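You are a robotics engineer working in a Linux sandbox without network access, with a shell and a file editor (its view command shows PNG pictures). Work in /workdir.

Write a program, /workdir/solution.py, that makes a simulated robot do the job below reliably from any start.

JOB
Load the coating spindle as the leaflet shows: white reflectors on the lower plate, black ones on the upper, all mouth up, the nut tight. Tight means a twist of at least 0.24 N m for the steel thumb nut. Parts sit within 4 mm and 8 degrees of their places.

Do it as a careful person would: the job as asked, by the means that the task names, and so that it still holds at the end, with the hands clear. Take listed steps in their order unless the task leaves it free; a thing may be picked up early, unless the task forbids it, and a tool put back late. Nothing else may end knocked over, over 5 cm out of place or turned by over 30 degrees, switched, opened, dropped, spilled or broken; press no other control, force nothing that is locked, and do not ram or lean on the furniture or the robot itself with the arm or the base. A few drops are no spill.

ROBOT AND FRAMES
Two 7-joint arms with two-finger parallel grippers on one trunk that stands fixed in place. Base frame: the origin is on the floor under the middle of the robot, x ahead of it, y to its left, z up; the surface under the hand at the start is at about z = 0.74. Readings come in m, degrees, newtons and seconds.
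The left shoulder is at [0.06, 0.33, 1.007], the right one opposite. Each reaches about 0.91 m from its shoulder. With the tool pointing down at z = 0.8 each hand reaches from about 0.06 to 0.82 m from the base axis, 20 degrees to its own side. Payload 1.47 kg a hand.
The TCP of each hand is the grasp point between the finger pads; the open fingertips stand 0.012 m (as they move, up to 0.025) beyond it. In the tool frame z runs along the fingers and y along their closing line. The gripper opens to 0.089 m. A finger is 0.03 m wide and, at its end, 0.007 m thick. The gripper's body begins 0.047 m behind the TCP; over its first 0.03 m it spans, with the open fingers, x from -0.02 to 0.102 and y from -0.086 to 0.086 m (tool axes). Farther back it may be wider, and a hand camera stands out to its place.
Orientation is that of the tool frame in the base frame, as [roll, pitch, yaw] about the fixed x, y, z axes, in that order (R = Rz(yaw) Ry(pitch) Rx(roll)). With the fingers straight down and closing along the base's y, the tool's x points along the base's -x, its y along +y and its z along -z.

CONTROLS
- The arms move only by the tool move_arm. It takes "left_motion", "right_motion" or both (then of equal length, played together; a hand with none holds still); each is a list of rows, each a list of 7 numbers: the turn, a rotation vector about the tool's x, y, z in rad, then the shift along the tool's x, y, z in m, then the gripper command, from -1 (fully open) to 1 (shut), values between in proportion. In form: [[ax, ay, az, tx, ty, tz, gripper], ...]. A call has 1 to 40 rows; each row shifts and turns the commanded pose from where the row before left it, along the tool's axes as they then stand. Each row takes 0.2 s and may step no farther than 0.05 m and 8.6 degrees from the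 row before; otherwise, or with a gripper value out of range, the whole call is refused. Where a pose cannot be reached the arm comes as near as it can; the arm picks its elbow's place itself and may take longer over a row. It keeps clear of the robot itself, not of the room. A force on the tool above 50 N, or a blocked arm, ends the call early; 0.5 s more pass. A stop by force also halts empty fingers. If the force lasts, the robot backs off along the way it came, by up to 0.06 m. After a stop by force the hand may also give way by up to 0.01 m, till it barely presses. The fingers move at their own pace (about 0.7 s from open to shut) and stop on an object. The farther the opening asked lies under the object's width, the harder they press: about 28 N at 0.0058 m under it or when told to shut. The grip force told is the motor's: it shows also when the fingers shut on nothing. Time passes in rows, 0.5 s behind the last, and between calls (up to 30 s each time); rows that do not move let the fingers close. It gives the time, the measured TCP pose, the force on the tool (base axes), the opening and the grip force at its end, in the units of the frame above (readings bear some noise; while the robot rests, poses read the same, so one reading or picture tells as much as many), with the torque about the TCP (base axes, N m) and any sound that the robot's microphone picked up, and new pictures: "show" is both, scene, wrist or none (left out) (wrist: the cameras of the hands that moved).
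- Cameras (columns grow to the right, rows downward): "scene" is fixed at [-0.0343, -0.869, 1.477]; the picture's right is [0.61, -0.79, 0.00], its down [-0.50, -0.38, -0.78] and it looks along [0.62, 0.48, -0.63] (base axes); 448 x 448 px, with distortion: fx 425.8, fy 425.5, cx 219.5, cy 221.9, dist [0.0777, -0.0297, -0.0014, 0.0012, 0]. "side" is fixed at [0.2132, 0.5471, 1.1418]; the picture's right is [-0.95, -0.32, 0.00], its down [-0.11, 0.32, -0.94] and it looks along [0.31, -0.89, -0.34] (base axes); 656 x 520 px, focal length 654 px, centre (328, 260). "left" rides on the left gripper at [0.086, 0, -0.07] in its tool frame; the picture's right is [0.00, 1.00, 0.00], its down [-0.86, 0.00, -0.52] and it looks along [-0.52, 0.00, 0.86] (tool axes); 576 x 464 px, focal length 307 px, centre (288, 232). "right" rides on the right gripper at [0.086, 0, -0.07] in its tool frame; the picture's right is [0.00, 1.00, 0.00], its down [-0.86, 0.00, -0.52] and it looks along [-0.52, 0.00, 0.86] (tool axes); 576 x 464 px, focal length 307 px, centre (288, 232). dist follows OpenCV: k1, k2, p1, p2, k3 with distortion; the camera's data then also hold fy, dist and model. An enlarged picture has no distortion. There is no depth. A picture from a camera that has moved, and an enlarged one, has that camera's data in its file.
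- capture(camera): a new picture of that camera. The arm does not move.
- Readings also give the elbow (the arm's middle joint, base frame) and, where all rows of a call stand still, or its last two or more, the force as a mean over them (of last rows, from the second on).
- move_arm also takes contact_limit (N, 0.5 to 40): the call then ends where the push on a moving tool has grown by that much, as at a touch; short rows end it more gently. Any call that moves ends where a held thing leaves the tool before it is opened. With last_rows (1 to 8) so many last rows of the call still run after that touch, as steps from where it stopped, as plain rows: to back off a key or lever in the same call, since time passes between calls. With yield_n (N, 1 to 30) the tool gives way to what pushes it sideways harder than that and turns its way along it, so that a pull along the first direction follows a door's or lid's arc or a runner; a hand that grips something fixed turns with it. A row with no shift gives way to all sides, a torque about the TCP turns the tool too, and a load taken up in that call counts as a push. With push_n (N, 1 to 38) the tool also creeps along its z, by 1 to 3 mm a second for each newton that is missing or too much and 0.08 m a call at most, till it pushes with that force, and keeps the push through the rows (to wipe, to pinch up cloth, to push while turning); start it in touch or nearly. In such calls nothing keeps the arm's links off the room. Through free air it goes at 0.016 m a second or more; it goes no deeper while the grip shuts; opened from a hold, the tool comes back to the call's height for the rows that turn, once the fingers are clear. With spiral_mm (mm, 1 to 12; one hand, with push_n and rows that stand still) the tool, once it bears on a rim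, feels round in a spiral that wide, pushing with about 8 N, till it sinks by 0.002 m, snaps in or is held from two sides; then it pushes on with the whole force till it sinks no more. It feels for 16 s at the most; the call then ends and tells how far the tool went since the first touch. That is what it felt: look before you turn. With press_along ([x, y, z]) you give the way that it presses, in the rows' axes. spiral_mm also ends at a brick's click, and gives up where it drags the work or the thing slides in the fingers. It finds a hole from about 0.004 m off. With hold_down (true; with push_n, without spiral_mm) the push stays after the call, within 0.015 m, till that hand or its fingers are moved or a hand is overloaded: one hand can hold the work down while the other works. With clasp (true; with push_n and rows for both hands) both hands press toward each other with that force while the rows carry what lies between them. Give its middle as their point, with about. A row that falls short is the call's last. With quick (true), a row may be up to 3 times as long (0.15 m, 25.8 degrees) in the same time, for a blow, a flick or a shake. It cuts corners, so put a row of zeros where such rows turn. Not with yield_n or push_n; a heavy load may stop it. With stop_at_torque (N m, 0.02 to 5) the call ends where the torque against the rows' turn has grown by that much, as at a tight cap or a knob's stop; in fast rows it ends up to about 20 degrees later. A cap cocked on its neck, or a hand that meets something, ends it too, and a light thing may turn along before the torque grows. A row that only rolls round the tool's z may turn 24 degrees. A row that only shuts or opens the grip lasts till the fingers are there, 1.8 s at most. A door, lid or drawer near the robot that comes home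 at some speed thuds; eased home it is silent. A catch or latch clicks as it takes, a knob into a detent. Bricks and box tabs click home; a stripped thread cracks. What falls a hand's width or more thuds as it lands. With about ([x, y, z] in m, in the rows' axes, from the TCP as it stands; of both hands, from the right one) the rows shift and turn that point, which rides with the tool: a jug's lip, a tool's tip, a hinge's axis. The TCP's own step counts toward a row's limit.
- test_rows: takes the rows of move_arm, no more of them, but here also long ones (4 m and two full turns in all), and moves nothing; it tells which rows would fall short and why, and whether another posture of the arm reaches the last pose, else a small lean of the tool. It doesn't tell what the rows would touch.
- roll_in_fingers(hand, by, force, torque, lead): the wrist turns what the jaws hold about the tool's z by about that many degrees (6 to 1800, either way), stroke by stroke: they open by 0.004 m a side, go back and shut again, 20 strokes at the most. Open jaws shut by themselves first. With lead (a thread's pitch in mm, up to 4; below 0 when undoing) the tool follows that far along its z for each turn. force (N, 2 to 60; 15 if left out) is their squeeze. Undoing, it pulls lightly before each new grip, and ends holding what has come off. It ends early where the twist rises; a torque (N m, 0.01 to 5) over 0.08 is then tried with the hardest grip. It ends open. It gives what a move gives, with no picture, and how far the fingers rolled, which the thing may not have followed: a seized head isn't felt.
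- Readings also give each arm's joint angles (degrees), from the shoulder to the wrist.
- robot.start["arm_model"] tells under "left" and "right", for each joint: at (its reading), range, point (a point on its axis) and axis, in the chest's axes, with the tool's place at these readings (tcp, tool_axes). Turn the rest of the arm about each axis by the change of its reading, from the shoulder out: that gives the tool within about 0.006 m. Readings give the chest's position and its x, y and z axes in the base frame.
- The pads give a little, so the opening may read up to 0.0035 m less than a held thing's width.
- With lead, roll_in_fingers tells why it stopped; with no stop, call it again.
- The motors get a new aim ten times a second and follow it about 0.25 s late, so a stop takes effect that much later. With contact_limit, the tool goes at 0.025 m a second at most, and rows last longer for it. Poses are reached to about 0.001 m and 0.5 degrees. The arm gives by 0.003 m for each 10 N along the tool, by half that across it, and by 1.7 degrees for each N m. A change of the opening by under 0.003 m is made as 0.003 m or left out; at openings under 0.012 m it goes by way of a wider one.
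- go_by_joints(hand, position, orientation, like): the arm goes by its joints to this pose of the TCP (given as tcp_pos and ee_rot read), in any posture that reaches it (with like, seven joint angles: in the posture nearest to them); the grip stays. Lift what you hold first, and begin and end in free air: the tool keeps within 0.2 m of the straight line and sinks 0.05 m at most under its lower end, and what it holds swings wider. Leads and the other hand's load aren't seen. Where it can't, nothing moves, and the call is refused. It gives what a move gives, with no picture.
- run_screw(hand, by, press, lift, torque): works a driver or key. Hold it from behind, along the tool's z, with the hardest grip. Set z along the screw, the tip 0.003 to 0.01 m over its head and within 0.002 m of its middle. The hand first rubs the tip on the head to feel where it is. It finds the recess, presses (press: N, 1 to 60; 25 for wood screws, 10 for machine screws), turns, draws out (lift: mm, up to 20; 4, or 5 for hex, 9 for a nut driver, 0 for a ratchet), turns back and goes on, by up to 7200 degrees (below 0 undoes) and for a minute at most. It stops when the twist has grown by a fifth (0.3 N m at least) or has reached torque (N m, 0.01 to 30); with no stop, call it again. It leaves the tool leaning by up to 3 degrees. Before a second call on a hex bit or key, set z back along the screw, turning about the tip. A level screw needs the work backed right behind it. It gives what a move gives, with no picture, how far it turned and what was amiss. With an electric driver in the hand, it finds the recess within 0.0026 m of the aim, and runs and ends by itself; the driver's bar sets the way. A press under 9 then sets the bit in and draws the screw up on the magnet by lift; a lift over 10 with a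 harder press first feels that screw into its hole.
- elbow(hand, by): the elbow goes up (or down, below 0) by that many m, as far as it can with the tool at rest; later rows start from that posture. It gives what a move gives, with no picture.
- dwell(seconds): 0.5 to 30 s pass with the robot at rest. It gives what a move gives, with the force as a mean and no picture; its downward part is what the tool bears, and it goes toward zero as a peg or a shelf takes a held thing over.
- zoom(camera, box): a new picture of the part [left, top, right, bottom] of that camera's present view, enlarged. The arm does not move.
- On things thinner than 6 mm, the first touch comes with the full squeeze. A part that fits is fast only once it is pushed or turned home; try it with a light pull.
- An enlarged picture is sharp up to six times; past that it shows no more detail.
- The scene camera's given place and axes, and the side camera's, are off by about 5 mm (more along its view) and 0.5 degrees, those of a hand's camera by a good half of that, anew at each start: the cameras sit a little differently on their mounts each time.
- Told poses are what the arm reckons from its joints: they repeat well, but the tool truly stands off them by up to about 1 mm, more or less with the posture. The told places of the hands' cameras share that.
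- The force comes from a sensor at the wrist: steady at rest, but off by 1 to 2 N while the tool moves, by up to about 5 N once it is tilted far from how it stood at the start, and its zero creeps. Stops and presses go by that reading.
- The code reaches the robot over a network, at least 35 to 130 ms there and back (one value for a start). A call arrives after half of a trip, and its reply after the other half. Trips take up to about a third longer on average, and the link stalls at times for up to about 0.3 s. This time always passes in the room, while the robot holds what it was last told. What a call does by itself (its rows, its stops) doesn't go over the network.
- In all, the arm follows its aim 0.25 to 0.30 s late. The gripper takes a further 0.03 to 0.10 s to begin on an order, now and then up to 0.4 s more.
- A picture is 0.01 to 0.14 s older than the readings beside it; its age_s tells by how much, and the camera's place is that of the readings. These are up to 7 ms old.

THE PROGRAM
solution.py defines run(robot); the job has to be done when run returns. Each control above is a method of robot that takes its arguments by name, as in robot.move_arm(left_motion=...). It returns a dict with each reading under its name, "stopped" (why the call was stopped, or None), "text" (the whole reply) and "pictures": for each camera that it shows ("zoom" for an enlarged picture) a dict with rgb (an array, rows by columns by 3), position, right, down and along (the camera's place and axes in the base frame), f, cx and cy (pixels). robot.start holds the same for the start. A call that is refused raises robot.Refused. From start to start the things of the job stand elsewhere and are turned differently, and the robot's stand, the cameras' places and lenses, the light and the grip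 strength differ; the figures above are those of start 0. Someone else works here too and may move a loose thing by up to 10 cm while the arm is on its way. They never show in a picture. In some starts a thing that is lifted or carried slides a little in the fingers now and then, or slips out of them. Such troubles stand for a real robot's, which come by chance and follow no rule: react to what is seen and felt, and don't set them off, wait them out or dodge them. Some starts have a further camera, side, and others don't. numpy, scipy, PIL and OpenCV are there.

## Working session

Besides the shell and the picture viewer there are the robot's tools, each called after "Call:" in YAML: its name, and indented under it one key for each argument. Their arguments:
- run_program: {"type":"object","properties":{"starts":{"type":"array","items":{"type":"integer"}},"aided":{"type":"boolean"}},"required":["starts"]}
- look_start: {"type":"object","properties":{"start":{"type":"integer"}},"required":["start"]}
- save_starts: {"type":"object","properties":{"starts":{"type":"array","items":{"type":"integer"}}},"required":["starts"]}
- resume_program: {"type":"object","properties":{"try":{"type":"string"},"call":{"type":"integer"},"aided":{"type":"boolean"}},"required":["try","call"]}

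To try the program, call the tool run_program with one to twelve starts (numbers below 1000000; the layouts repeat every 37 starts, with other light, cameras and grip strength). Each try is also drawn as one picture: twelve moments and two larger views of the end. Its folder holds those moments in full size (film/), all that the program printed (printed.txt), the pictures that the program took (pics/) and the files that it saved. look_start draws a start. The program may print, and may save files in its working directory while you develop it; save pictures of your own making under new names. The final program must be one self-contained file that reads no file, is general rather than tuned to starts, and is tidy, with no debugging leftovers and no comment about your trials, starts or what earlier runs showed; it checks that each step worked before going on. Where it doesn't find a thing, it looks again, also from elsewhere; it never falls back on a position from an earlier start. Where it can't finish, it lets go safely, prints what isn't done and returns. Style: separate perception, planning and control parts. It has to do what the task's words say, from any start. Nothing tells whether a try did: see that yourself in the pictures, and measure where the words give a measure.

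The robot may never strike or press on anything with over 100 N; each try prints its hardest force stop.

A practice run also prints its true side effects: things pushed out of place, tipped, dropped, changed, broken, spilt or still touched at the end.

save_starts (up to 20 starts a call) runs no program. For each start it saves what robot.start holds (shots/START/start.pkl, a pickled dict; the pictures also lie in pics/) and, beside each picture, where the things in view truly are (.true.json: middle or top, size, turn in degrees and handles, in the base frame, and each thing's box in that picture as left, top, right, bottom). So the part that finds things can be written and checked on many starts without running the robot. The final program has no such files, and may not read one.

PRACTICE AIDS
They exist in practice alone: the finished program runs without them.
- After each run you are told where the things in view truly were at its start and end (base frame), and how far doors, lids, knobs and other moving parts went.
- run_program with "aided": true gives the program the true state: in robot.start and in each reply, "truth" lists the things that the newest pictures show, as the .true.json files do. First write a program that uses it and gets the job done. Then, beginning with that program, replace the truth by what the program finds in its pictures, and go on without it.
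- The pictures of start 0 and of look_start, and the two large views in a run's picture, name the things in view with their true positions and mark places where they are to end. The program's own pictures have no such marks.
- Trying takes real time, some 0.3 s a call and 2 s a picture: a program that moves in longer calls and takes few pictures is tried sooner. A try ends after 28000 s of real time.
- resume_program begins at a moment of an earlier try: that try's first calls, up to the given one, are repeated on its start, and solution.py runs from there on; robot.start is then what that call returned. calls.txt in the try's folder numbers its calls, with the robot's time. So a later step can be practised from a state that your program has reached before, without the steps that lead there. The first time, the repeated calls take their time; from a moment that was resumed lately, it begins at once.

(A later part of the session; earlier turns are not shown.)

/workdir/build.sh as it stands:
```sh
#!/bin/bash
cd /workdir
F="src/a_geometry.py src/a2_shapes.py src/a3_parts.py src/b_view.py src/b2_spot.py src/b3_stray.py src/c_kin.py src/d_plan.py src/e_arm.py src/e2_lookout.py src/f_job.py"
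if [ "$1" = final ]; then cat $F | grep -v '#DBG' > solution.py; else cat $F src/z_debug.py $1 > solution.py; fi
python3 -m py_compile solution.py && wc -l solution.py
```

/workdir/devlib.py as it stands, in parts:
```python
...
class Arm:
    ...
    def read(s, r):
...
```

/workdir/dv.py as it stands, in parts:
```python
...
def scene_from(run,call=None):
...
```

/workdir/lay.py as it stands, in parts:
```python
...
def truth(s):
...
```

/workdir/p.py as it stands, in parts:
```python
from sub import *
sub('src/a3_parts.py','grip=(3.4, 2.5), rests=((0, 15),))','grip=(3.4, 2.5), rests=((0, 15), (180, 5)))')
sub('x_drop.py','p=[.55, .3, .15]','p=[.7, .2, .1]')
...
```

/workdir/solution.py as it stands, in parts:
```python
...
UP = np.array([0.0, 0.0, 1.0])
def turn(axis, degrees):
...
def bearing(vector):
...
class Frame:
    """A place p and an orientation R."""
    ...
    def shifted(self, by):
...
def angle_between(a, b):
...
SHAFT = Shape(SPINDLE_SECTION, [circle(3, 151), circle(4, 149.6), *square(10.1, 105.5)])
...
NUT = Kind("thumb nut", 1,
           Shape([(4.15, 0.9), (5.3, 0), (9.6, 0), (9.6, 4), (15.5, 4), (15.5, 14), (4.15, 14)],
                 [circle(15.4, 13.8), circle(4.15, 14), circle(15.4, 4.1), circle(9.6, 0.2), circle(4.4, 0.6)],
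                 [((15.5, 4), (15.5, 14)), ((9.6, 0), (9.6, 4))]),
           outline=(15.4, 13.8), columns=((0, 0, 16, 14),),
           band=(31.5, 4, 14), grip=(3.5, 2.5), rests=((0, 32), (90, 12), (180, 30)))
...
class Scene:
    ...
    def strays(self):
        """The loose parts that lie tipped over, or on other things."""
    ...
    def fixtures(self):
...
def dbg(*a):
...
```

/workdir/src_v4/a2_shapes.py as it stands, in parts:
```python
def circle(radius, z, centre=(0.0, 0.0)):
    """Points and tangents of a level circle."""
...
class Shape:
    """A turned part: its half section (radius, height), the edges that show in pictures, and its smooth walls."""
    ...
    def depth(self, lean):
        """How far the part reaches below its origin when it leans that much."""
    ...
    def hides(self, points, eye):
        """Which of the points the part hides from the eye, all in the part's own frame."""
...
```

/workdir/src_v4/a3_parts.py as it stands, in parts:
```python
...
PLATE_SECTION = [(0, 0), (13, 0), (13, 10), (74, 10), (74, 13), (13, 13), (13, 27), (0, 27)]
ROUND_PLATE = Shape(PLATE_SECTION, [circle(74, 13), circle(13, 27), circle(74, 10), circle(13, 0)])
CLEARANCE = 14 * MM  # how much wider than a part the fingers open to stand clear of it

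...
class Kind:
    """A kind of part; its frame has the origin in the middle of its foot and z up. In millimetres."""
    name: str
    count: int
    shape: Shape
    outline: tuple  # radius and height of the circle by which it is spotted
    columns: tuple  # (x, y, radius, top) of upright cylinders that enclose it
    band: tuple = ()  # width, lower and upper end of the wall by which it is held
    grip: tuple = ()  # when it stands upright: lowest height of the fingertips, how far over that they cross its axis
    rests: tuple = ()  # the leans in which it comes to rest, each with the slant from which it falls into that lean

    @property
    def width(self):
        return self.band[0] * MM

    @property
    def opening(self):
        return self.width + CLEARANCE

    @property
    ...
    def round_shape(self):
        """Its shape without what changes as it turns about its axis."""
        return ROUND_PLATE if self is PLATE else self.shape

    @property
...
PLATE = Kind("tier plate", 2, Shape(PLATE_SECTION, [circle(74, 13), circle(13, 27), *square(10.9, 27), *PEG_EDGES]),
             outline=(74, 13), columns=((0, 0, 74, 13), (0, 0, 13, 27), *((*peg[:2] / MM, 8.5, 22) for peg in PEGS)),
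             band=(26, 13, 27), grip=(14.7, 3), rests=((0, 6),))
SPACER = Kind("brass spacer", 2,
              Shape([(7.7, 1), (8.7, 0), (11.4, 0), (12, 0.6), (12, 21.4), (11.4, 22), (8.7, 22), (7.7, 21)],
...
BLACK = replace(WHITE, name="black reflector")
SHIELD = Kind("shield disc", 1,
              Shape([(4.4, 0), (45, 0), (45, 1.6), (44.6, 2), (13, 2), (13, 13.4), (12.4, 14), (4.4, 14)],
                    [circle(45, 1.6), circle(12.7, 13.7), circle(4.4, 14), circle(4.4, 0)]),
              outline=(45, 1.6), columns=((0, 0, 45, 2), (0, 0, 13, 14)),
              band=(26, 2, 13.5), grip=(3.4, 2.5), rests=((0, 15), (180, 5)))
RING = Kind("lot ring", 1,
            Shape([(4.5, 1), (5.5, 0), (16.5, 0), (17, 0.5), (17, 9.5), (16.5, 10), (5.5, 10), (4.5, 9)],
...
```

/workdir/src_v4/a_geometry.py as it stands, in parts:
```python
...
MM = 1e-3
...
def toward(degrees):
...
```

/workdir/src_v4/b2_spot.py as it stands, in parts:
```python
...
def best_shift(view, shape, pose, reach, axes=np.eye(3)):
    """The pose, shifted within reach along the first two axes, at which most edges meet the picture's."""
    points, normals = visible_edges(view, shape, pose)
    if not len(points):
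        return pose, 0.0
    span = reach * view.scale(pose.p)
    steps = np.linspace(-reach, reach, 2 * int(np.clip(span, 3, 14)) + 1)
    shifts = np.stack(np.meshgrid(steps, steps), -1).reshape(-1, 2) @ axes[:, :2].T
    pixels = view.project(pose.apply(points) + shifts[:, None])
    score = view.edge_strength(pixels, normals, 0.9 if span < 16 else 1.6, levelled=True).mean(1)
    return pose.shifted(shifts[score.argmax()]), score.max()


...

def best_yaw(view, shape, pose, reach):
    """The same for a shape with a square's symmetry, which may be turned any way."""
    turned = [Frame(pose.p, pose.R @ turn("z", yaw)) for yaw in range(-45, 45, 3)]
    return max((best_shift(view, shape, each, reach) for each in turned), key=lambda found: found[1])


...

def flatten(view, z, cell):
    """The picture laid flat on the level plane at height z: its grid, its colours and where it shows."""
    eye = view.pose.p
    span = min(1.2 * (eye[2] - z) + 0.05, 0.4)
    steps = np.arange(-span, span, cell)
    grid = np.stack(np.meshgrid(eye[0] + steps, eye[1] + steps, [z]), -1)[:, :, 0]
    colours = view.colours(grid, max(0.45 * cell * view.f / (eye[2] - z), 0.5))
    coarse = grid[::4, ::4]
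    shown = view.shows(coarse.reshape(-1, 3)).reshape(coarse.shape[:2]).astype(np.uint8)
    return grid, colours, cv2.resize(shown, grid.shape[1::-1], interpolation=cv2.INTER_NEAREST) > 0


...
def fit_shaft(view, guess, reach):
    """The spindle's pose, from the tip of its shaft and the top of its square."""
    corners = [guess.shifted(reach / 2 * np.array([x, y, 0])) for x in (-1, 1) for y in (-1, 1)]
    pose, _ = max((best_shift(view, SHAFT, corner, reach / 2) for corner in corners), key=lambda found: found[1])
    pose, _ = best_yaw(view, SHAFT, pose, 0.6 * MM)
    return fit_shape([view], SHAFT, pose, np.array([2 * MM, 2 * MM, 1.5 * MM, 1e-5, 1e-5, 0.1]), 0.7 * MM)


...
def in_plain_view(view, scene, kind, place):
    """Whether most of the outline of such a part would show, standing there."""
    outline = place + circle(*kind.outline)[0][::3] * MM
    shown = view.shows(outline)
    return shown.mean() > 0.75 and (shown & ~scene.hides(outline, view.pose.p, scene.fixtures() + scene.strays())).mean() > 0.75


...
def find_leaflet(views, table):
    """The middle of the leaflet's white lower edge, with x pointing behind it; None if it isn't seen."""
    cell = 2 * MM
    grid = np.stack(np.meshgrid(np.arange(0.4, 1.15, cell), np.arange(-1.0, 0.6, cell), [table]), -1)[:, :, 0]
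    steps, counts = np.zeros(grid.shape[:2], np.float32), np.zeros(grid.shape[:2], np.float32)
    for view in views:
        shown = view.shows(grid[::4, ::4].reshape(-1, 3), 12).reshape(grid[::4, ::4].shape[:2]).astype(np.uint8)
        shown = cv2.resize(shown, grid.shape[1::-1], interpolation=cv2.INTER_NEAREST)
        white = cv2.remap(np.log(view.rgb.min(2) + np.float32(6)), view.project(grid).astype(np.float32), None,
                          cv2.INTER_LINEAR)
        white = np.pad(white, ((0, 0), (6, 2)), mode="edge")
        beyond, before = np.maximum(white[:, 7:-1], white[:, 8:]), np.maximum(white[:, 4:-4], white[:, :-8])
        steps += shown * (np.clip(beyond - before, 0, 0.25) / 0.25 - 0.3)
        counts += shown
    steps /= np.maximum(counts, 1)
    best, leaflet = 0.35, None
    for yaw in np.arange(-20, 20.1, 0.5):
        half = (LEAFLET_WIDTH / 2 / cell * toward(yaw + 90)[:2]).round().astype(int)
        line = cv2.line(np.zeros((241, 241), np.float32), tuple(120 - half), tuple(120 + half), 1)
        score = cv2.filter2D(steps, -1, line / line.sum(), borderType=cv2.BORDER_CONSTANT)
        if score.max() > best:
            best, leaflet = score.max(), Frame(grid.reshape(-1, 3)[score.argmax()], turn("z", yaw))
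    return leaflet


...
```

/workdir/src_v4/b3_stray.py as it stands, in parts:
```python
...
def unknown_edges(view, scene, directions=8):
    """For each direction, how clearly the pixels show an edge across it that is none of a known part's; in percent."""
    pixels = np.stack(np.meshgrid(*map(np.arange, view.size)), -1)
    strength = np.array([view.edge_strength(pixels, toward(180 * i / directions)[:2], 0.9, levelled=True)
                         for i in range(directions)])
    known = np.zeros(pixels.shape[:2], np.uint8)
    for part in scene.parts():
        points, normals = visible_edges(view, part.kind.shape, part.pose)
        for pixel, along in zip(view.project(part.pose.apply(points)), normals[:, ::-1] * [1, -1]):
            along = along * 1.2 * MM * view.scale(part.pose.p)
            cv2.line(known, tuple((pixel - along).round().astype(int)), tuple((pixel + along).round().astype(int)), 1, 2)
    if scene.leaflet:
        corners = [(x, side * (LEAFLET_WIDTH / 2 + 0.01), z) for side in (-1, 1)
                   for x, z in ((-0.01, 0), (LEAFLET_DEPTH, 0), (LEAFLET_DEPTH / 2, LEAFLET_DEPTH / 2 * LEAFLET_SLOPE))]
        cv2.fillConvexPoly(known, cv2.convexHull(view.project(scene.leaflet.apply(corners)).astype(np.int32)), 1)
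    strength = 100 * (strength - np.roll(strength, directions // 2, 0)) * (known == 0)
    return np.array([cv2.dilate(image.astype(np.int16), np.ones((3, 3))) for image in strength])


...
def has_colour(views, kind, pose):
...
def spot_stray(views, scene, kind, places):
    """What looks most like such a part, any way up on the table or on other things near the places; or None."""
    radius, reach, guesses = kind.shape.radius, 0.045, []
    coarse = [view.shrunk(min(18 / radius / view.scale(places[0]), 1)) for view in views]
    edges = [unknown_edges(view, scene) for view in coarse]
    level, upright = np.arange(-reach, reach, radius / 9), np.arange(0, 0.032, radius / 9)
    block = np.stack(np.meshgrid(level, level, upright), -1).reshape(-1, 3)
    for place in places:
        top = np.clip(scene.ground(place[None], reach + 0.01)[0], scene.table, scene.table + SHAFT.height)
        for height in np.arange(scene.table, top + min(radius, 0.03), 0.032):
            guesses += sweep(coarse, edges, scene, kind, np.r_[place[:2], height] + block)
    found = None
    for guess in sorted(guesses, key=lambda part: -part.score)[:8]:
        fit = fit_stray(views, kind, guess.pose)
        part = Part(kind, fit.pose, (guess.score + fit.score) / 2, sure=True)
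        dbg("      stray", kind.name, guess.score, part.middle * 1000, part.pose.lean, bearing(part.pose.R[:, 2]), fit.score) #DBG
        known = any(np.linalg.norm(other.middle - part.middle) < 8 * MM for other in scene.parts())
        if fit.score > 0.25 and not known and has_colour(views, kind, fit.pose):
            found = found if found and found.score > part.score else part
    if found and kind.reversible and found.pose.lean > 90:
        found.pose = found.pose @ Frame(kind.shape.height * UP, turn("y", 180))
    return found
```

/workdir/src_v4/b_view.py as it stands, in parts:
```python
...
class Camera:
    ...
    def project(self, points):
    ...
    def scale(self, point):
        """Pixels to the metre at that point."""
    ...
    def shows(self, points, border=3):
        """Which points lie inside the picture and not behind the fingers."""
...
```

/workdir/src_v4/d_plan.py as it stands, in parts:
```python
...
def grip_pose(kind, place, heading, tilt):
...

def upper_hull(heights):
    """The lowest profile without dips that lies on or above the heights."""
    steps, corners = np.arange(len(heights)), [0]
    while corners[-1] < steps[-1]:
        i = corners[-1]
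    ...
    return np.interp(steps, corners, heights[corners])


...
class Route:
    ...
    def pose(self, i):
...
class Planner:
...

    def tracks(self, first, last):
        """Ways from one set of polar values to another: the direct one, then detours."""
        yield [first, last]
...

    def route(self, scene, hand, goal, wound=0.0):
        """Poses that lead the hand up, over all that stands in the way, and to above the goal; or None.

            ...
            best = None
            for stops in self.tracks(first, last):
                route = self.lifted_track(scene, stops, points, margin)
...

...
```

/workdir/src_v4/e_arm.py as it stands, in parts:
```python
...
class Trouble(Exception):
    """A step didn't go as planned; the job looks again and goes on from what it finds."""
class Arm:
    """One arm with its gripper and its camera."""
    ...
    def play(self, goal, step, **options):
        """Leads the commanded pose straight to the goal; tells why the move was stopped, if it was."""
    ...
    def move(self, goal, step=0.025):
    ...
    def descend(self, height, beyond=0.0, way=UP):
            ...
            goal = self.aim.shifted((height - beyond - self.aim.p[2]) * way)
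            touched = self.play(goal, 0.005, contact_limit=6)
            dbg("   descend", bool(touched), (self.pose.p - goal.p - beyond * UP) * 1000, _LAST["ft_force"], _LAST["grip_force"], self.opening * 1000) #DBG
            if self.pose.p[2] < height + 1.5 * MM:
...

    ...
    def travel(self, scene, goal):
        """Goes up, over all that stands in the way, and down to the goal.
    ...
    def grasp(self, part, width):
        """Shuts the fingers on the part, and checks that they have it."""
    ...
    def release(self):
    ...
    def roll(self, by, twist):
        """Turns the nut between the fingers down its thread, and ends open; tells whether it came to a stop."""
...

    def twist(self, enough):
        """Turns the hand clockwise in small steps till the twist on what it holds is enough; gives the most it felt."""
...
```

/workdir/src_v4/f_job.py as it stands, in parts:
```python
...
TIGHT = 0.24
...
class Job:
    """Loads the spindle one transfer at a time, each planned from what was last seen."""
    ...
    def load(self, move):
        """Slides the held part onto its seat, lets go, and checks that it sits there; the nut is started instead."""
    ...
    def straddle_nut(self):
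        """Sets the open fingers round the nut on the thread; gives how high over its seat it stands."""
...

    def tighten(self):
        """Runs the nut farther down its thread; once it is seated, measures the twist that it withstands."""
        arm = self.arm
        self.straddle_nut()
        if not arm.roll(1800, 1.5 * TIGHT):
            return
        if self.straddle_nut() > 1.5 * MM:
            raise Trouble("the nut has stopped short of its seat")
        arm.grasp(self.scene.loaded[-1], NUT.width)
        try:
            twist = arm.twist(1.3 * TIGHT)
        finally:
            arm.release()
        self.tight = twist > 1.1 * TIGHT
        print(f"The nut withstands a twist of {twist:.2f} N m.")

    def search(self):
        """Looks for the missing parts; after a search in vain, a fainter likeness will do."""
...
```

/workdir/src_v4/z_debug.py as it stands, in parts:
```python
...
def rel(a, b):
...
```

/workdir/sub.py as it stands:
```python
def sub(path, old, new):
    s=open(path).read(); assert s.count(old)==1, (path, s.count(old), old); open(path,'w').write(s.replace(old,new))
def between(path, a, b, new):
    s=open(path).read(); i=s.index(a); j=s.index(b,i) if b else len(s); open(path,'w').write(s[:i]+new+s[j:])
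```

View /workdir/m.png

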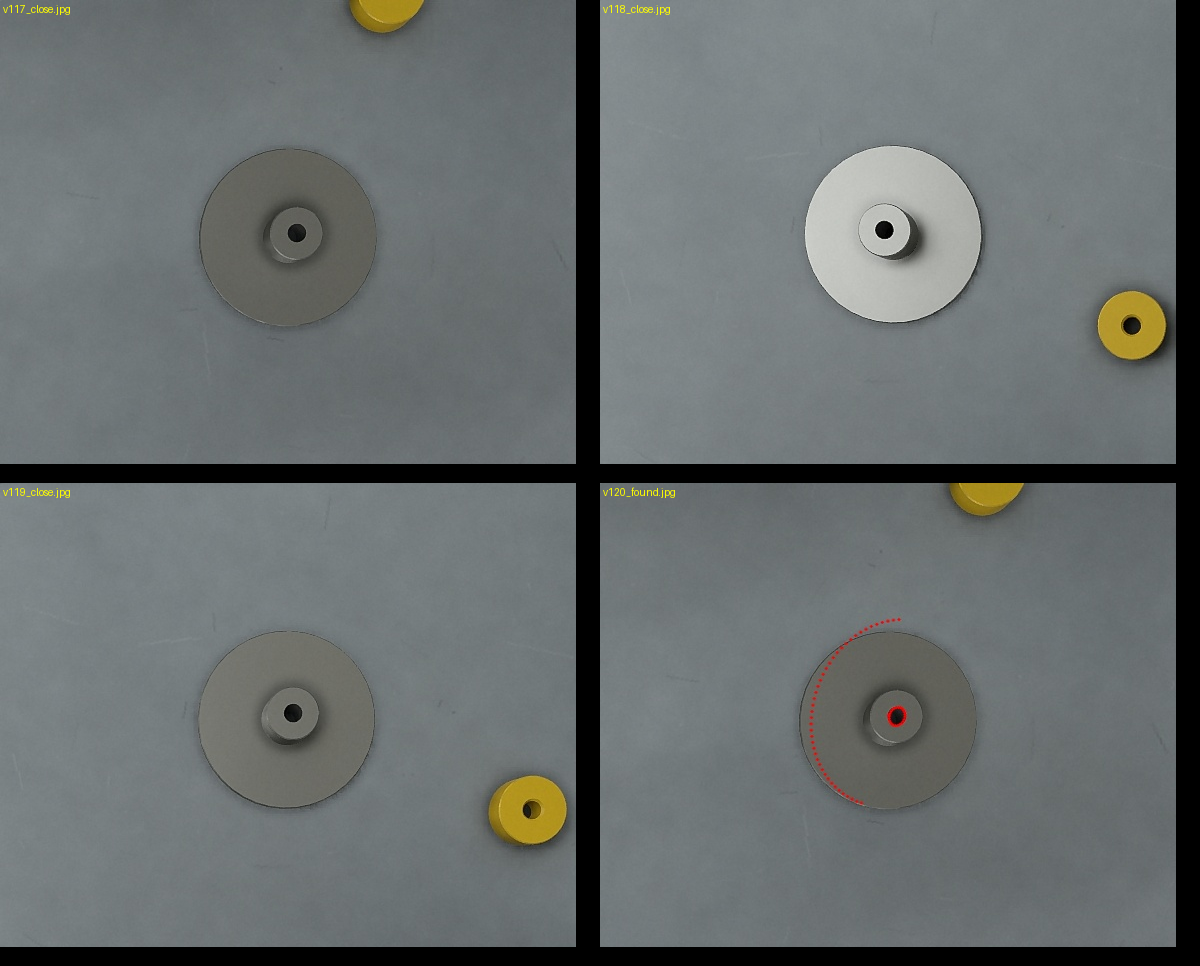

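```bash
cd /workdir && python3 - <<'E'
from sub import *
sub('src/a3_parts.py','''ROUND_PLATE = Shape(PLATE_SECTION, [circle(74, 13), circle(13, 27), circle(74, 10), circle(13, 0)])
''','''SHIELD_SECTION = [(4.4, 0), (45, 0), (45, 1.6), (44.6, 2), (13, 2), (13, 13.4), (12.4, 14), (4.4, 14)]
SHIELD_EDGES = [circle(45, 1.6), circle(12.7, 13.7), circle(4.4, 14), circle(4.4, 0)]
''')
sub('src/a3_parts.py','''    rests: tuple = ()  # the leans in which it comes to rest, each with the slant from which it falls into that lean
''','''    rests: tuple = ()  # the leans in which it comes to rest, each with the slant from which it falls into that lean
    tipped: Shape = None  # its round edges from any side, where its shape gives only what shows from above
''')
sub('src/a3_parts.py','''        """Its shape without what changes as it turns about its axis."""
        return ROUND_PLATE if self is PLATE else self.shape
''','''        return self.tipped or self.shape
''')
sub('src/a3_parts.py','''             band=(26, 13, 27), grip=(14.7, 3), rests=((0, 6),))
''','''             band=(26, 13, 27), grip=(14.7, 3), rests=((0, 6),),
             tipped=Shape(PLATE_SECTION, [circle(74, 13), circle(13, 27), circle(74, 10), circle(13, 0)]))
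''')
between('src/a3_parts.py','SHIELD = Kind(','RING = Kind','''SHIELD = Kind("shield disc", 1, Shape(SHIELD_SECTION, SHIELD_EDGES),
              outline=(45, 1.6), columns=((0, 0, 45, 2), (0, 0, 13, 14)),
              band=(26, 2, 13.5), grip=(3.4, 2.5), rests=((0, 15), (180, 5)),
              tipped=Shape(SHIELD_SECTION, SHIELD_EDGES + [circle(45, 0)]))
''')
sub('src/f_job.py','if self.straddle_nut() > 1.5 * MM:','if self.straddle_nut() > 3 * MM:')
E
cat > t_sh.py <<'E'
from dv import *
import dv,glob
dv.dbg=print
import builtins
sc=scene_from('028_start48',322)
sc.loose=[p for p in sc.loose if p.kind is not SHIELD]
V=[load(glob.glob(f'runs/028_start48/v{i}_*.jpg')[0]) for i in (117,118,119)]
p=spot_stray(V,sc,SHIELD,[np.array([.53526,-.0177,.747])]); print(p.middle,p.pose.lean,p.score)
E
python3 t_sh.py; grep -a "identify.*shield\|TRUTH shield" runs/027_*/log.txt | cut -c1-200 | tail -20
```

```text
      stray shield disc 0.6948039215686275 [534.68 -17.2  747.09] 0.8875709568521936 159.19811047320377 0.4845183543481049
      stray shield disc 0.6735167499265353 [534.82 -17.04 734.96] 178.19174189707218 -64.6627240214789 0.4337930840340871
[ 0.53 -0.02  0.75] 0.8875709568521936 0.5896611379583662
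runs/027_start3/log.txt: 747.6 #442    TRUTH shield disc [ 661. -340.  897.] yaw 43.00 tilt 1 from tcp [ 0.34  0.04 21.  ]
runs/027_start3/log.txt: 749.8 #443    TRUTH shield disc [ 661. -340.  861.] yaw 43.00 tilt 0 from tcp [ 0.6 -0.  21.5]
runs/027_start41/log.txt: 869.4 #526    TRUTH shield disc [688. -55. 799.] yaw 171.00 tilt 0 from tcp [-0.86 -0.24 21.1 ]
runs/027_start41/log.txt: 871.6 #527    TRUTH shield disc [ 631. -351.  918.] yaw 145.00 tilt 0 from tcp [-0.78 -0.26 21.  ]
runs/027_start41/log.txt: 872.7 #528    TRUTH shield disc [ 610. -389.  918.] yaw 141.00 tilt 0 from tcp [-1.25 -0.05 21.5 ]
runs/027_start41/log.txt: 874.3 #529    TRUTH shield disc [ 610. -390.  913.] yaw 141.00 tilt 0 from tcp [-0.97  0.12 21.6 ]
runs/027_start41/log.txt: 876.1 #532    TRUTH shield disc [ 611. -390.  902.] yaw 141.00 tilt 0 from tcp [-0.46  0.17 20.7 ]
runs/027_start41/log.txt: 878.5 #533    TRUTH shield disc [ 611. -390.  861.] yaw 141.00 tilt 0 from tcp [-0.84  0.01 20.8 ]
runs/027_start46/log.txt:1227.6 #729    TRUTH shield disc [ 553. -161.  800.] yaw 87.00 tilt 0 from tcp [-0.97 -0.08 21.5 ]
runs/027_start46/log.txt:1229.7 #730    TRUTH shield disc [ 611. -391.  918.] yaw 62.00 tilt 0 from tcp [-0.76  0.22 21.1 ]
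runs/027_start46/log.txt:1231.4 #731    TRUTH shield disc [ 610. -430.  918.] yaw 58.00 tilt 0 from tcp [-0.73 -0.27 21.4 ]
runs/027_start46/log.txt:1232.4 #732    TRUTH shield disc [ 619. -332.  764.] yaw 54.00 tilt 23 from tcp [ -6.79 -98.07 175.93]
runs/027_start46/log.txt:1285.5 #760    identify [ 621.39 -328.76  740.  ] ('shield disc', array([ 620.91, -328.78,  761.03]), 173, -20, np.float64(0.51))
runs/027_start46/log.txt:1389.2 #821    identify [ 620.91 -328.78  761.03] ('shield disc', array([ 622.9 , -328.15,  762.03]), 161, -3, np.float64(0.52))
runs/027_start46/log.txt:1512.8 #894    identify [ 622.9  -328.15  762.03] ('shield disc', array([ 620.76, -329.05,  760.72]), 174, -34, np.float64(0.53))
runs/027_start8/log.txt: 953.4 #540    TRUTH shield disc [770.  17. 800.] yaw -150.00 tilt 0 from tcp [-9.29 -0.19 25.12]
runs/027_start8/log.txt: 956.3 #541    TRUTH shield disc [ 611. -390.  918.] yaw 165.00 tilt 0 from tcp [-9.88 -0.11 24.3 ]
runs/027_start8/log.txt: 957.2 #542    TRUTH shield disc [ 611. -390.  913.] yaw 165.00 tilt 0 from tcp [-9.73 -0.1  25.14]
runs/027_start8/log.txt: 959.1 #545    TRUTH shield disc [ 611. -389.  900.] yaw 165.00 tilt 1 from tcp [-9.18  0.16 25.03]
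runs/027_start8/log.txt: 963.3 #548    TRUTH shield disc [ 611. -390.  861.] yaw 165.00 tilt 0 from tcp [-9.33 -0.02 24.97]
```

```bash
cd /workdir && python3 - <<'E'
from sub import *
sub('src/b3_stray.py','''        if fit.score > 0.25 and not known and has_colour(views, kind, fit.pose):
''','''        sunk = fit.pose.p[2] - kind.shape.depth(fit.pose.lean) < scene.table - 7 * MM
        if fit.score > 0.25 and not known and not sunk and has_colour(views, kind, fit.pose):
''')
E
python3 t_sh.py; grep -ah "identify" runs/02[78]_*/log.txt | grep -av None | sed -E 's/ +/ /g; s/np.float64//g; s/array//g' | cut -d' ' -f2- | sed -E 's/.*\] \(/(/' | head -60
```

```text
      stray shield disc 0.6948039215686275 [534.68 -17.2  747.09] 0.8875709568521936 159.19811047320377 0.4845183543481049
      stray shield disc 0.6735167499265353 [534.82 -17.04 734.96] 178.19174189707218 -64.6627240214789 0.4337930840340871
[ 0.53 -0.02  0.75] 0.8875709568521936 0.5896611379583662
('brass spacer', ([ 481.54, -279.26, 751.86]), 89, 73, (0.59))
('white reflector', ([ 337.24, -206.02, 756.11]), 179, -26, (0.65))
('brass spacer', ([ 469.05, -301.89, 750.62]), 1, 145, (0.66))
('white reflector', ([463.36, -86.95, 756.52]), 179, -52, (0.7))
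('white reflector', ([ 469.94, -120.1 , 757.5 ]), 59, -158, (0.63))
('white reflector', ([464.37, -87.3 , 756.13]), 0, -114, (0.76))
('white reflector', ([ 525.39, -149.33, 755.84]), 179, -90, (0.67))
('white reflector', ([ 526.16, -148.68, 756.67]), 176, -152, (0.62))
('white reflector', ([ 534.97, -160.54, 758.23]), 60, -169, (0.61))
('white reflector', ([ 542.8 , -163.46, 756.03]), 0, -115, (0.78))
('brass spacer', ([ 610.08, -389.49, 843.02]), 6, -57, (0.43))
('brass spacer', ([ 641.23, -226.82, 750.61]), 0, 140, (0.66))
('black reflector', ([ 523.05, -447.7 , 756.62]), 0, 17, (0.6))
('thumb nut', ([ 610.6 , -389.8 , 892.18]), 0, -145, (0.47))
('brass spacer', ([ 632.5 , -346.72, 779.52]), 90, 37, (0.52))
('brass spacer', ([ 653.58, -511.97, 748.51]), 1, 114, (0.61))
('white reflector', ([ 482.5 , -207.79, 756.42]), 1, -104, (0.68))
('black reflector', ([ 670.58, -291.51, 836.36]), 60, 161, (0.44))
('black reflector', ([ 657.05, -158.34, 757.05]), 0, -172, (0.67))
('lot ring', ([ 674.93, -178.33, 745.06]), 1, 120, (0.74))
('white reflector', ([ 766.72, -389.65, 754.62]), 178, -88, (0.45))
('white reflector', ([ 517.99, -223.29, 756.49]), 0, -118, (0.69))
('white reflector', ([ 766.54, -388.73, 756.63]), 179, -61, (0.57))
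('white reflector', ([575.68, 17.93, 756.68]), 179, -63, (0.67))
('white reflector', ([573.44, 23.66, 757.73]), 60, -80, (0.57))
('white reflector', ([575.01, 16.9 , 756.14]), 0, -50, (0.73))
('brass spacer', ([ 603.78, -417.62, 829.72]), 5, 61, (0.47))
('brass spacer', ([ 469.49, -300.33, 750.78]), 2, 134, (0.65))
('thumb nut', ([ 535.72, -189.46, 746.34]), 1, -6, (0.65))
('black reflector', ([ 539.11, -522.71, 756.43]), 2, 131, (0.55))
('brass spacer', ([ 534.38, -555.66, 750.62]), 89, -24, (0.45))
('brass spacer', ([ 504.17, -639.75, 752.55]), 90, 55, (0.59))
('brass spacer', ([ 495.21, -634.17, 750.8 ]), 1, 100, (0.66))
('tier plate', ([ 676.68, -319.03, 758.01]), 12, 57, (0.54))
('white reflector', ([ 571.16, -459.14, 787.41]), 61, 91, (0.46))
('white reflector', ([ 590.7 , -387.89, 786.88]), 61, 33, (0.41))
('white reflector', ([ 760.01, -431.1 , 756.35]), 0, -145, (0.68))
('tier plate', ([ 425.55, -224.58, 752.7 ]), 0, -93, (0.68))
('white reflector', ([ 438.07, -657.62, 756.13]), 0, -178, (0.77))
('white reflector', ([ 646.95, -258.52, 755.64]), 0, 168, (0.76))
('black reflector', ([ 719.1 , -601.29, 756.81]), 179, 133, (0.6))
('black reflector', ([ 598.19, -644.06, 758.2 ]), 59, 79, (0.6))
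('black reflector', ([ 602.98, -629.47, 756.46]), 0, -49, (0.67))
('shield disc', ([ 620.91, -328.78, 761.03]), 173, -20, (0.51))
('black reflector', ([ 588.82, -264.83, 755.75]), 178, 141, (0.59))
('black reflector', ([ 665.52, -240.3 , 758.12]), 59, 137, (0.63))
('black reflector', ([502.2 , -95.32, 756.18]), 0, 140, (0.7))
('shield disc', ([ 622.9 , -328.15, 762.03]), 161, -3, (0.52))
('black reflector', ([ 588.81, -264.56, 756.21]), 179, -101, (0.6))
('black reflector', ([ 483.27, -209.23, 754.96]), 178, 85, (0.6))
('shield disc', ([ 620.76, -329.05, 760.72]), 174, -34, (0.53))
('black reflector', ([ 483.57, -209.47, 754.94]), 174, 128, (0.58))
('white reflector', ([ 406.48, -248. , 756.68]), 179, -64, (0.67))
('white reflector', ([ 435.52, -234.51, 757.08]), 60, -81, (0.55))
('white reflector', ([ 430.99, -244.75, 756.07]), 0, -123, (0.74))
('white reflector', ([ 507.79, -266.16, 757.26]), 60, -82, (0.57))
('white reflector', ([ 493.24, -254.75, 755.21]), 4, -56, (0.59))
('white reflector', ([ 545.6 , -310.35, 755.8 ]), 0, -178, (0.64))
('black reflector', ([ 638.42, -421.66, 836.94]), 40, 138, (0.45))
('black reflector', ([ 465.45, -502.17, 755.81]), 0, 116, (0.67))
```

```bash
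cd /workdir && python3 - <<'E'
import lay, pickle, numpy as np
zs=[];ch=[]
for s in range(37):
    try:
        T=lay.truth(s)
    except Exception as e: print(s,e); continue
    zs.append([ (t['centre'][2]) for t in T if 'spindle' in t['name']][:1])
    ch.append(pickle.load(open(f'shots/{s}/start.pkl','rb'))['chest position'])
print(np.unique(np.array(sum(zs,[])).round(4)), np.ptp(ch,axis=0))
print(sorted({t['name'] for s in range(37) for t in lay.truth(s)}))
E
./build.sh final; awk 'length>120{print FILENAME": "FNR": "length}' solution.py | wc -l; awk 'length>120{print FNR": "$0}' solution.py
cat > unused.py <<'E'
import ast,re,sys
src=open('solution.py').read(); tree=ast.parse(src)
words=re.findall(r'[A-Za-z_]\w*',re.sub(r'"""(.|\n)*?"""|#.*','',src))
from collections import Counter
c=Counter(words)
for n in ast.walk(tree):
    names=[]
    if isinstance(n,(ast.FunctionDef,ast.ClassDef)): names=[n.name]
    elif isinstance(n,ast.Name) and isinstance(n.ctx,ast.Store): names=[n.id]
    elif isinstance(n,ast.Attribute) and isinstance(n.ctx,ast.Store): names=[n.attr]
    elif isinstance(n,ast.alias): names=[n.asname or n.name]
    for k in names:
        if c[k]<2 and not k.startswith('__'): print('once',k,getattr(n,'lineno',0))
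for f in ast.walk(tree):
    if isinstance(f,ast.FunctionDef):
        st={n.id for n in ast.walk(f) if isinstance(n,ast.Name) and isinstance(n.ctx,ast.Store)}|{a.arg for a in f.args.args}
        ld={n.id for n in ast.walk(f) if isinstance(n,ast.Name) and isinstance(n.ctx,ast.Load)}
        for k in st-ld-{'_'}: print('unused',k,f.name)
L=src.split('\n')
for i,l in enumerate(L):
    if re.match(r'(def |class |@)',l) and not L[i-1].startswith('@') and (L[i-1] or L[i-2]) and not L[i-2].startswith('# ='): print('blank',i+1,l)
    if i>2 and not l and not L[i-1] and not L[i-2]: print('three blanks',i+1)
E
python3 unused.py
```

```text
[0.815] [0.0003 0.0004 0.0005]
['black raw reflector', 'brass spacer', 'coating spindle', 'lot ring', 'shield disc', 'steel thumb nut', 'tier plate', 'white raw reflector']
2073 solution.py
10
467:         view.f, view.centre, view.size = self.f * factor, (self.centre + 0.5) * factor - 0.5, np.array(view.rgb.shape[1::-1])
472:         return cv2.remap(cv2.GaussianBlur(self.rgb.astype(np.float32), (0, 0), blur), self.project(grid).astype(np.float32),
687:     """The pose of a loaded plate, which may have turned in the play of its hole, from its pegs and what sits on them."""
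709:     pose, _ = max((best_shift(view, kind.shape, each, 12 * MM, axes[:, ::2]) for each in swung), key=lambda found: found[1])
724:     return shown.mean() > 0.75 and (shown & ~scene.hides(outline, view.pose.p, scene.fixtures() + scene.strays())).mean() > 0.75
846:     grid = np.stack(np.meshgrid(x + np.arange(-0.39, 0.3, cell), y + np.arange(-0.55, 0.55, cell), [scene.table]), -1)[:, :, 0]
872:             cv2.line(known, tuple((pixel - along).round().astype(int)), tuple((pixel + along).round().astype(int)), 1, 2)
1013:             q = q + np.linalg.solve(across @ jacobian + damping, across @ miss[..., None] - (pull * q)[..., None])[..., 0]
1419:         track = np.vstack([np.linspace(a, b, n, endpoint=False) for a, b, n in zip(stops, stops[1:], counts)] + stops[-1:])
1981:             arm.travel(scene, grip_pose(NUT, nut.pose.p, bearing(seat.p - arm.kinematics.shoulder), 0).shifted(0.02 * UP))
once touched 1568
unused self tracks
unused touched descend
blank 93 def circle(radius, z, centre=(0.0, 0.0)):
blank 965 class Kinematics:
```

```bash
cd /workdir && for s in 47 48 51 52 55 60 61 63 65 67 69 70; do echo -n "$s: "; grep -a "   twist" runs/028_start$s/log.txt | sed -E 's/.*twist +//' | tr -d '\n' | sed -E 's/ +/ /g' | cut -c1-200; echo; done; tail -25 runs/028_start63/log.txt | cut -c1-200
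```

```text
47: [-0.04 0. 0.33]

48: [ 0.06 -0.01 0.4 ]

51: [0.05 0.01 0.34]

52: [-0.16 -0.08 0.41]

55: [ 0.04 -0.08 0.4 ]

60: [-0.08 -0.16 0.44]

61: [-0.09 0.03 0.4 ]

63: [-0.05 0.11 0.32]

65: [0.01 0.04 0.24][-0.04 0.07 0.38]

67: [0.08 0.02 0.29][0.05 0.02 0.37]

69: [-0.08 0.03 0.29][-0.13 0.04 0.42]

70: [-0.02 0.03 0.39]

 609.0 #367    TEXT ['fingers rolled: 890.0', 'strokes: 6']
 609.0 #367    TRUTH steel thumb nut [ 610. -440.  887.] yaw 83.00 tilt 0 from tcp [-0.66 -1.18 22.01]
 609.0 #368    view 108 nut
 609.0 #368    nut [0.08 0.13 3.33] 0.42
 609.9 #369    settle [ 0.01 -0.28  0.4  -0.19 -0.12 -0.  ]
 676.2 #370    TEXT ['fingers rolled: 566.0', 'strokes: 7', 'stopped: the twist at the wrist rose to the torque asked for']
 676.2 #371    view 109 nut
 676.2 #371    nut [-0.08  0.11  1.61] 0.50
 677.1 #372    settle [-0.09  0.22 -0.39  0.02 -0.22 -0.  ]
 677.1 #372 TROUBLE the nut has stopped short of its seat
 677.1 #373    view 110 nut
 677.1 #373    nut [-0.12  0.21  1.61] 0.48
 678.0 #374    settle [-0.09  0.12 -0.38  0.02 -0.22 -0.  ]
 756.4 #375    TEXT ['fingers rolled: 684.0', 'strokes: 8']
 756.4 #376    view 111 nut
 756.4 #376    nut [-0.25  0.24  1.27] 0.48
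 757.3 #377    settle [-0.29  0.12  0.26  0.02  0.14 -0.  ]
 769.4 #378    TEXT ['fingers rolled: 1.0', 'strokes: 2', 'stopped: the twist at the wrist rose to the torque asked for']
 769.4 #379    view 112 nut
 769.4 #379    nut [-0.19  0.3   1.09] 0.47
 770.3 #380    settle [-0.39  0.12  0.24 -0.17 -0.11 -0.  ]
 772.0 #381    grasp thumb nut w 31.20 17.00 [0.8, 0.6, -0.8]
 773.3 #382    twist [-0.05  0.11  0.32]
 775.5 #384    travel 17 top 1040.00 to [ 420. -450. 1040.] [ 0. -0.  0.]
 777.9 #385       leg [-17. -19.  -1. 125.  -0.  75. -18.] [ 1. -0. -1.  0. -0. -0.  0.]
```

```bash
cd /workdir && python3 - <<'E'
import pickle,glob
for s in (63,69,47,65):
    for f in sorted(glob.glob(f'runs/028_start{s}/v*_nut.jpg')):
        if 'pick' in f or 'held' in f: continue
        d=pickle.load(open(f[:f.rindex('/')+5]+'.pkl','rb'))
        print(s,f[-12:],[(t['centre'],t['yaw']) for t in d['truth'] if 'nut' in t['name']])
E
grep -a "TEXT \['fingers\|   nut \|grasp thumb" runs/028_start69/log.txt | cut -c1-200
```

```text
63 v107_nut.jpg [([0.61, -0.44, 0.89], -103.0)]
63 v108_nut.jpg [([0.61, -0.44, 0.887], 83.0)]
63 v109_nut.jpg [([0.61, -0.44, 0.885], -128.0)]
63 v110_nut.jpg [([0.61, -0.44, 0.885], -128.0)]
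63 v111_nut.jpg [([0.61, -0.44, 0.885], -131.0)]
63 v112_nut.jpg [([0.61, -0.44, 0.885], -131.0)]
69 v128_nut.jpg [([0.61, -0.34, 0.89], -33.0)]
69 v129_nut.jpg [([0.61, -0.34, 0.886], -16.0)]
69 v130_nut.jpg [([0.61, -0.34, 0.885], -54.0)]
69 v131_nut.jpg [([0.61, -0.34, 0.885], -54.0)]
69 v132_nut.jpg [([0.61, -0.34, 0.885], -54.0)]
69 v133_nut.jpg [([0.61, -0.34, 0.885], -54.0)]
69 v134_nut.jpg [([0.61, -0.34, 0.885], -55.0)]
69 v135_nut.jpg [([0.61, -0.34, 0.885], -55.0)]
69 v136_nut.jpg [([0.61, -0.34, 0.885], -60.0)]
47 v111_nut.jpg [([0.61, -0.34, 0.89], -76.0)]
47 v112_nut.jpg [([0.61, -0.34, 0.886], -56.0)]
47 v113_nut.jpg [([0.61, -0.34, 0.885], -101.0)]
65 v104_nut.jpg [([0.61, -0.39, 0.89], 93.0)]
65 v105_nut.jpg [([0.61, -0.39, 0.886], 92.0)]
65 v106_nut.jpg [([0.61, -0.39, 0.885], 58.0)]
 639.6 #412    grasp thumb nut w 31.90 27.80 [-0.3, 0.1, -0.3]
 684.5 #447    grasp thumb nut w 31.90 27.20 [0.1, 0.5, -0.7]
 743.7 #457    TEXT ['fingers rolled: 720.0', 'strokes: 6']
 743.7 #458    nut [-0.    0.35  6.5 ] 0.53
 812.0 #464    TEXT ['fingers rolled: 1060.0', 'strokes: 7']
 812.0 #465    nut [-0.16  0.46  3.09] 0.46
 858.6 #467    TEXT ['fingers rolled: 386.0', 'strokes: 5', 'stopped: the twist at the wrist rose to the torque asked for']
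 858.6 #468    nut [-0.09  0.23  1.53] 0.51
 861.3 #472    nut [-0.13  0.43  1.52] 0.51
 875.3 #475    TEXT ['fingers rolled: 1.0', 'strokes: 2', 'stopped: the twist at the wrist rose to the torque asked for']
 875.3 #476    nut [-0.08  0.35  1.57] 0.50
 878.0 #480    nut [-0.05  0.08  1.59] 0.48
 890.8 #482    TEXT ['fingers rolled: 1.0', 'strokes: 2', 'stopped: the twist at the wrist rose to the torque asked for']
 890.8 #483    nut [-0.12  0.47  1.79] 0.48
 894.4 #488    nut [-0.04  0.34  1.25] 0.49
 907.5 #490    TEXT ['fingers rolled: 1.0', 'strokes: 2', 'stopped: the twist at the wrist rose to the torque asked for']
 907.5 #491    nut [-0.06  0.34  1.26] 0.47
 913.7 #497    grasp thumb nut w 30.80 27.70 [-2.8, 1.2, -0.1]
```

```bash
cd /workdir && python3 - <<'E'
from sub import *
between('src/f_job.py','    def tighten(self):','    def search(self):','''    def tighten(self):
        """Runs the nut farther down its thread; once it sinks no more, measures the twist that it withstands."""
        before = self.straddle_nut()
        stopped = self.arm.roll(1800, 1.5 * TIGHT)
        gap = self.straddle_nut()
        if not stopped and gap < before - MM:
            return
        if gap > 3 * MM:
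            raise Trouble("the nut has stopped short of its seat")
        twist = self.arm.twist(self.scene.loaded[-1], 1.3 * TIGHT)
        self.tight = twist > 1.1 * TIGHT
        print(f"The nut withstands a twist of {twist:.2f} N m.")

''')
between('src/e_arm.py','    def twist(self, enough):',None,'''    def twist(self, part, enough):
        """Turns the part clockwise with the hardest grip till the twist is enough; gives the most that it felt."""
        start, zero, most = self.aim, self.moment[2], 0.0
        self.grasp(part, part.kind.width)
        self.order = 1.0
        try:
            while most < enough and angle_between(self.aim, start) < 30:
                self.move(Frame(self.aim.p, turn("z", -1.5) @ self.aim.R))
                most = max(most, self.moment[2] - zero)
                dbg("   twist", self.moment, zero) #DBG
        finally:
            self.release()
        self.move(start)
        return most
''')
sub('src/f_job.py','''            arm.travel(scene, grip_pose(NUT, nut.pose.p, bearing(seat.p - arm.kinematics.shoulder), 0).shifted(0.02 * UP))
''','''            radial = bearing(seat.p - arm.kinematics.shoulder)
            arm.travel(scene, grip_pose(NUT, nut.pose.p + 0.02 * UP, radial, 0))
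''')
sub('src/e_arm.py','''            touched = self.play(goal, 0.005, contact_limit=6)
            dbg("   descend", bool(touched), (self''','''            self.play(goal, 0.005, contact_limit=6)
            dbg("   descend", (self''')
sub('src/b_view.py','''        view.f, view.centre, view.size = self.f * factor, (self.centre + 0.5) * factor - 0.5, np.array(view.rgb.shape[1::-1])
''','''        view.f, view.centre = self.f * factor, (self.centre + 0.5) * factor - 0.5
        view.size = np.array(view.rgb.shape[1::-1])
''')
sub('src/b_view.py','''        return cv2.remap(cv2.GaussianBlur(self.rgb.astype(np.float32), (0, 0), blur), self.project(grid).astype(np.float32),
                         None, cv2.INTER_LINEAR, borderMode=cv2.BORDER_REPLICATE)
''','''        smooth, pixels = cv2.GaussianBlur(self.rgb.astype(np.float32), (0, 0), blur), self.project(grid)
        return cv2.remap(smooth, pixels.astype(np.float32), None, cv2.INTER_LINEAR, borderMode=cv2.BORDER_REPLICATE)
''')
sub('src/b2_spot.py','''    """The pose of a loaded plate, which may have turned in the play of its hole, from its pegs and what sits on them."""
''','''    """The pose of a loaded plate, which may have turned on the shaft, from its pegs and what sits on them."""
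''')
sub('src/b2_spot.py','''    pose, _ = max((best_shift(view, kind.shape, each, 12 * MM, axes[:, ::2]) for each in swung), key=lambda found: found[1])
''','''    pose, _ = best_of(best_shift(view, kind.shape, each, 12 * MM, axes[:, ::2]) for each in swung)
''')
sub('src/b2_spot.py','''    pose, _ = max((best_shift(view, SHAFT, corner, reach / 2) for corner in corners), key=lambda found: found[1])
''','''    pose, _ = best_of(best_shift(view, SHAFT, corner, reach / 2) for corner in corners)
''')
import re
def where(t):
    import glob
    return [f for f in glob.glob('src/*.py') if t in open(f).read()]
f,=where('def best_yaw')
sub(f,'''def best_yaw(view, shape, pose, reach):
    """The same for a shape with a square's symmetry, which may be turned any way."""
    turned = [Frame(pose.p, pose.R @ turn("z", yaw)) for yaw in range(-45, 45, 3)]
    return max((best_shift(view, shape, each, reach) for each in turned), key=lambda found: found[1])
''','''def best_of(scored_poses):
    return max(scored_poses, key=lambda scored: scored[1])


def best_yaw(view, shape, pose, reach):
    """The best shift and turn about its axis for a shape with a square's symmetry, and their score."""
    turned = [Frame(pose.p, pose.R @ turn("z", yaw)) for yaw in range(-45, 45, 3)]
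    return best_of(best_shift(view, shape, each, reach) for each in turned)
''')
sub(f,'''at which most edges meet the picture's."""''','''that best meets the picture's edges; and its score."""''')
sub('src/b2_spot.py','''    shown = view.shows(outline)
    return shown.mean() > 0.75 and (shown & ~scene.hides(outline, view.pose.p, scene.fixtures() + scene.strays())).mean() > 0.75
''','''    shown, covers = view.shows(outline), scene.fixtures() + scene.strays()
    return shown.mean() > 0.75 and (shown & ~scene.hides(outline, view.pose.p, covers)).mean() > 0.75
''')
sub('src/b2_spot.py','''def flatten(view, z, cell):''','''def level_grid(xs, ys, z):
    return np.stack(np.meshgrid(xs, ys, [z]), -1)[:, :, 0]


def flatten(view, z, cell):''')
sub('src/b2_spot.py','''np.stack(np.meshgrid(eye[0] + steps, eye[1] + steps, [z]), -1)[:, :, 0]''','''level_grid(eye[0] + steps, eye[1] + steps, z)''')
sub('src/b2_spot.py','''np.stack(np.meshgrid(np.arange(0.4, 1.15, cell), np.arange(-1.0, 0.6, cell), [table]), -1)[:, :, 0]''','''level_grid(np.arange(0.4, 1.15, cell), np.arange(-1.0, 0.6, cell), table)''')
sub('src/b3_stray.py','''np.stack(np.meshgrid(x + np.arange(-0.39, 0.3, cell), y + np.arange(-0.55, 0.55, cell), [scene.table]), -1)[:, :, 0]''','''level_grid(x + np.arange(-0.39, 0.3, cell), y + np.arange(-0.55, 0.55, cell), scene.table)''')
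sub('src/b3_stray.py','''            along = along * 1.2 * MM * view.scale(part.pose.p)
            cv2.line(known, tuple((pixel - along).round().astype(int)), tuple((pixel + along).round().astype(int)), 1, 2)
''','''            ends = (pixel + np.outer([-1.2 * MM, 1.2 * MM], along) * view.scale(part.pose.p)).round().astype(int)
            cv2.line(known, tuple(ends[0]), tuple(ends[1]), 1, 2)
''')
sub('src/c_kin.py','''            q = q + np.linalg.solve(across @ jacobian + damping, across @ miss[..., None] - (pull * q)[..., None])[..., 0]
''','''            drive = across @ miss[..., None] - (pull * q)[..., None]
            q = q + np.linalg.solve(across @ jacobian + damping, drive)[..., 0]
''')
sub('src/c_kin.py','''
class Kinematics:''','''

# ======================================================================================== planning

class Kinematics:''')
sub('src/d_plan.py','''        track = np.vstack([np.linspace(a, b, n, endpoint=False) for a, b, n in zip(stops, stops[1:], counts)] + stops[-1:])
''','''        stretches = [np.linspace(a, b, n, endpoint=False) for a, b, n in zip(stops, stops[1:], counts)]
        track = np.vstack(stretches + stops[-1:])
''')
between('src/d_plan.py','    def tracks(self, first, last):','    def route(self','')
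sub('src/d_plan.py','self.tracks(first, last)','tracks(first, last)')
sub('src/d_plan.py','''def upper_hull(heights):''','''def tracks(first, last):
    """Ways from one set of the tool's polar values to another: the direct one, then detours."""
    yield [first, last]
    tilt, middle = min(first[4], last[4]), (first + last) / 2
    if abs(first[4] - last[4]) > 6:
        tilt = np.clip(tilt, 0, 25)
    for out in (0.66, 0.55, 0.75):
        for swing in (middle[3], last[3], first[3]):
            yield [first, np.r_[out, middle[1:3], swing, tilt, 0], last]
        yield [first, np.r_[out, first[1:4], tilt, 0], np.r_[out, last[1:4], tilt, 0], last]


def upper_hull(heights):''')
s=open('src/a2_shapes.py').read(); open('src/a2_shapes.py','w').write('\n'+s)
E
./build.sh final; awk 'length>120{print FNR": "$0}' solution.py; python3 unused.py; grep -n "^# ====" -B3 -A2 solution.py; python3 t_sh.py
```

```text
2091 solution.py
15-from scipy.optimize import least_squares
16-from scipy.spatial.transform import Rotation
17-
18:# ======================================================================================== geometry
19-
20-MM = 1e-3
--
420-        rays = points[:, None] + np.linspace(0.01, 0.8, 40)[:, None] ** 1.5 * (eye - points)[:, None]
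421-        return (self.ground(rays, margin, parts or self.fixtures()) > rays[..., 2]).any(1)
422-
423:# ====================================================================================== perception
424-
425-@dataclass
--
973-    return found
974-
975-
976:# ======================================================================================== planning
977-
978-class Kinematics:
--
1464-                yield last
1465-
1466-
1467:# ========================================================================================= control
1468-
1469-class Trouble(Exception):
      stray shield disc 0.6948039215686275 [534.68 -17.2  747.09] 0.8875709568521936 159.19811047320377 0.4845183543481049
      stray shield disc 0.6735167499265353 [534.82 -17.04 734.96] 178.19174189707218 -64.6627240214789 0.4337930840340871
[ 0.53 -0.02  0.75] 0.8875709568521936 0.5896611379583662
```

```bash
cd /workdir && python3 - <<'E'
s=open('src/b_view.py').read(); open('src/b_view.py','w').write('\n'+s)
E
cat > x_miss.py <<'E'


_line_up = Job.line_up
_tries = {}
def _bad_line_up(self, move, sighted):
    goal = _line_up(self, move, sighted)
    n = len(self.scene.loaded)
    _tries[n] = _tries.get(n, 0) + 1
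    if _tries[n] <= 2 and n in (0, 1, 2, 6, 8, 12, 13, 14):
        self.arm.move(self.arm.aim.shifted(0.003 * toward(70 * n)))
        dbg("MISAIM", move.part.kind.name, _tries[n])
    return goal
Job.line_up = _bad_line_up
_feel = Arm.feel_for_hole
def _log_feel(self):
    before = self.pose
    _feel(self)
    dbg("FELT", rel(self.pose, before))
Arm.feel_for_hole = _log_feel
E
./build.sh x_miss.py
```

```text
2203 solution.py
```

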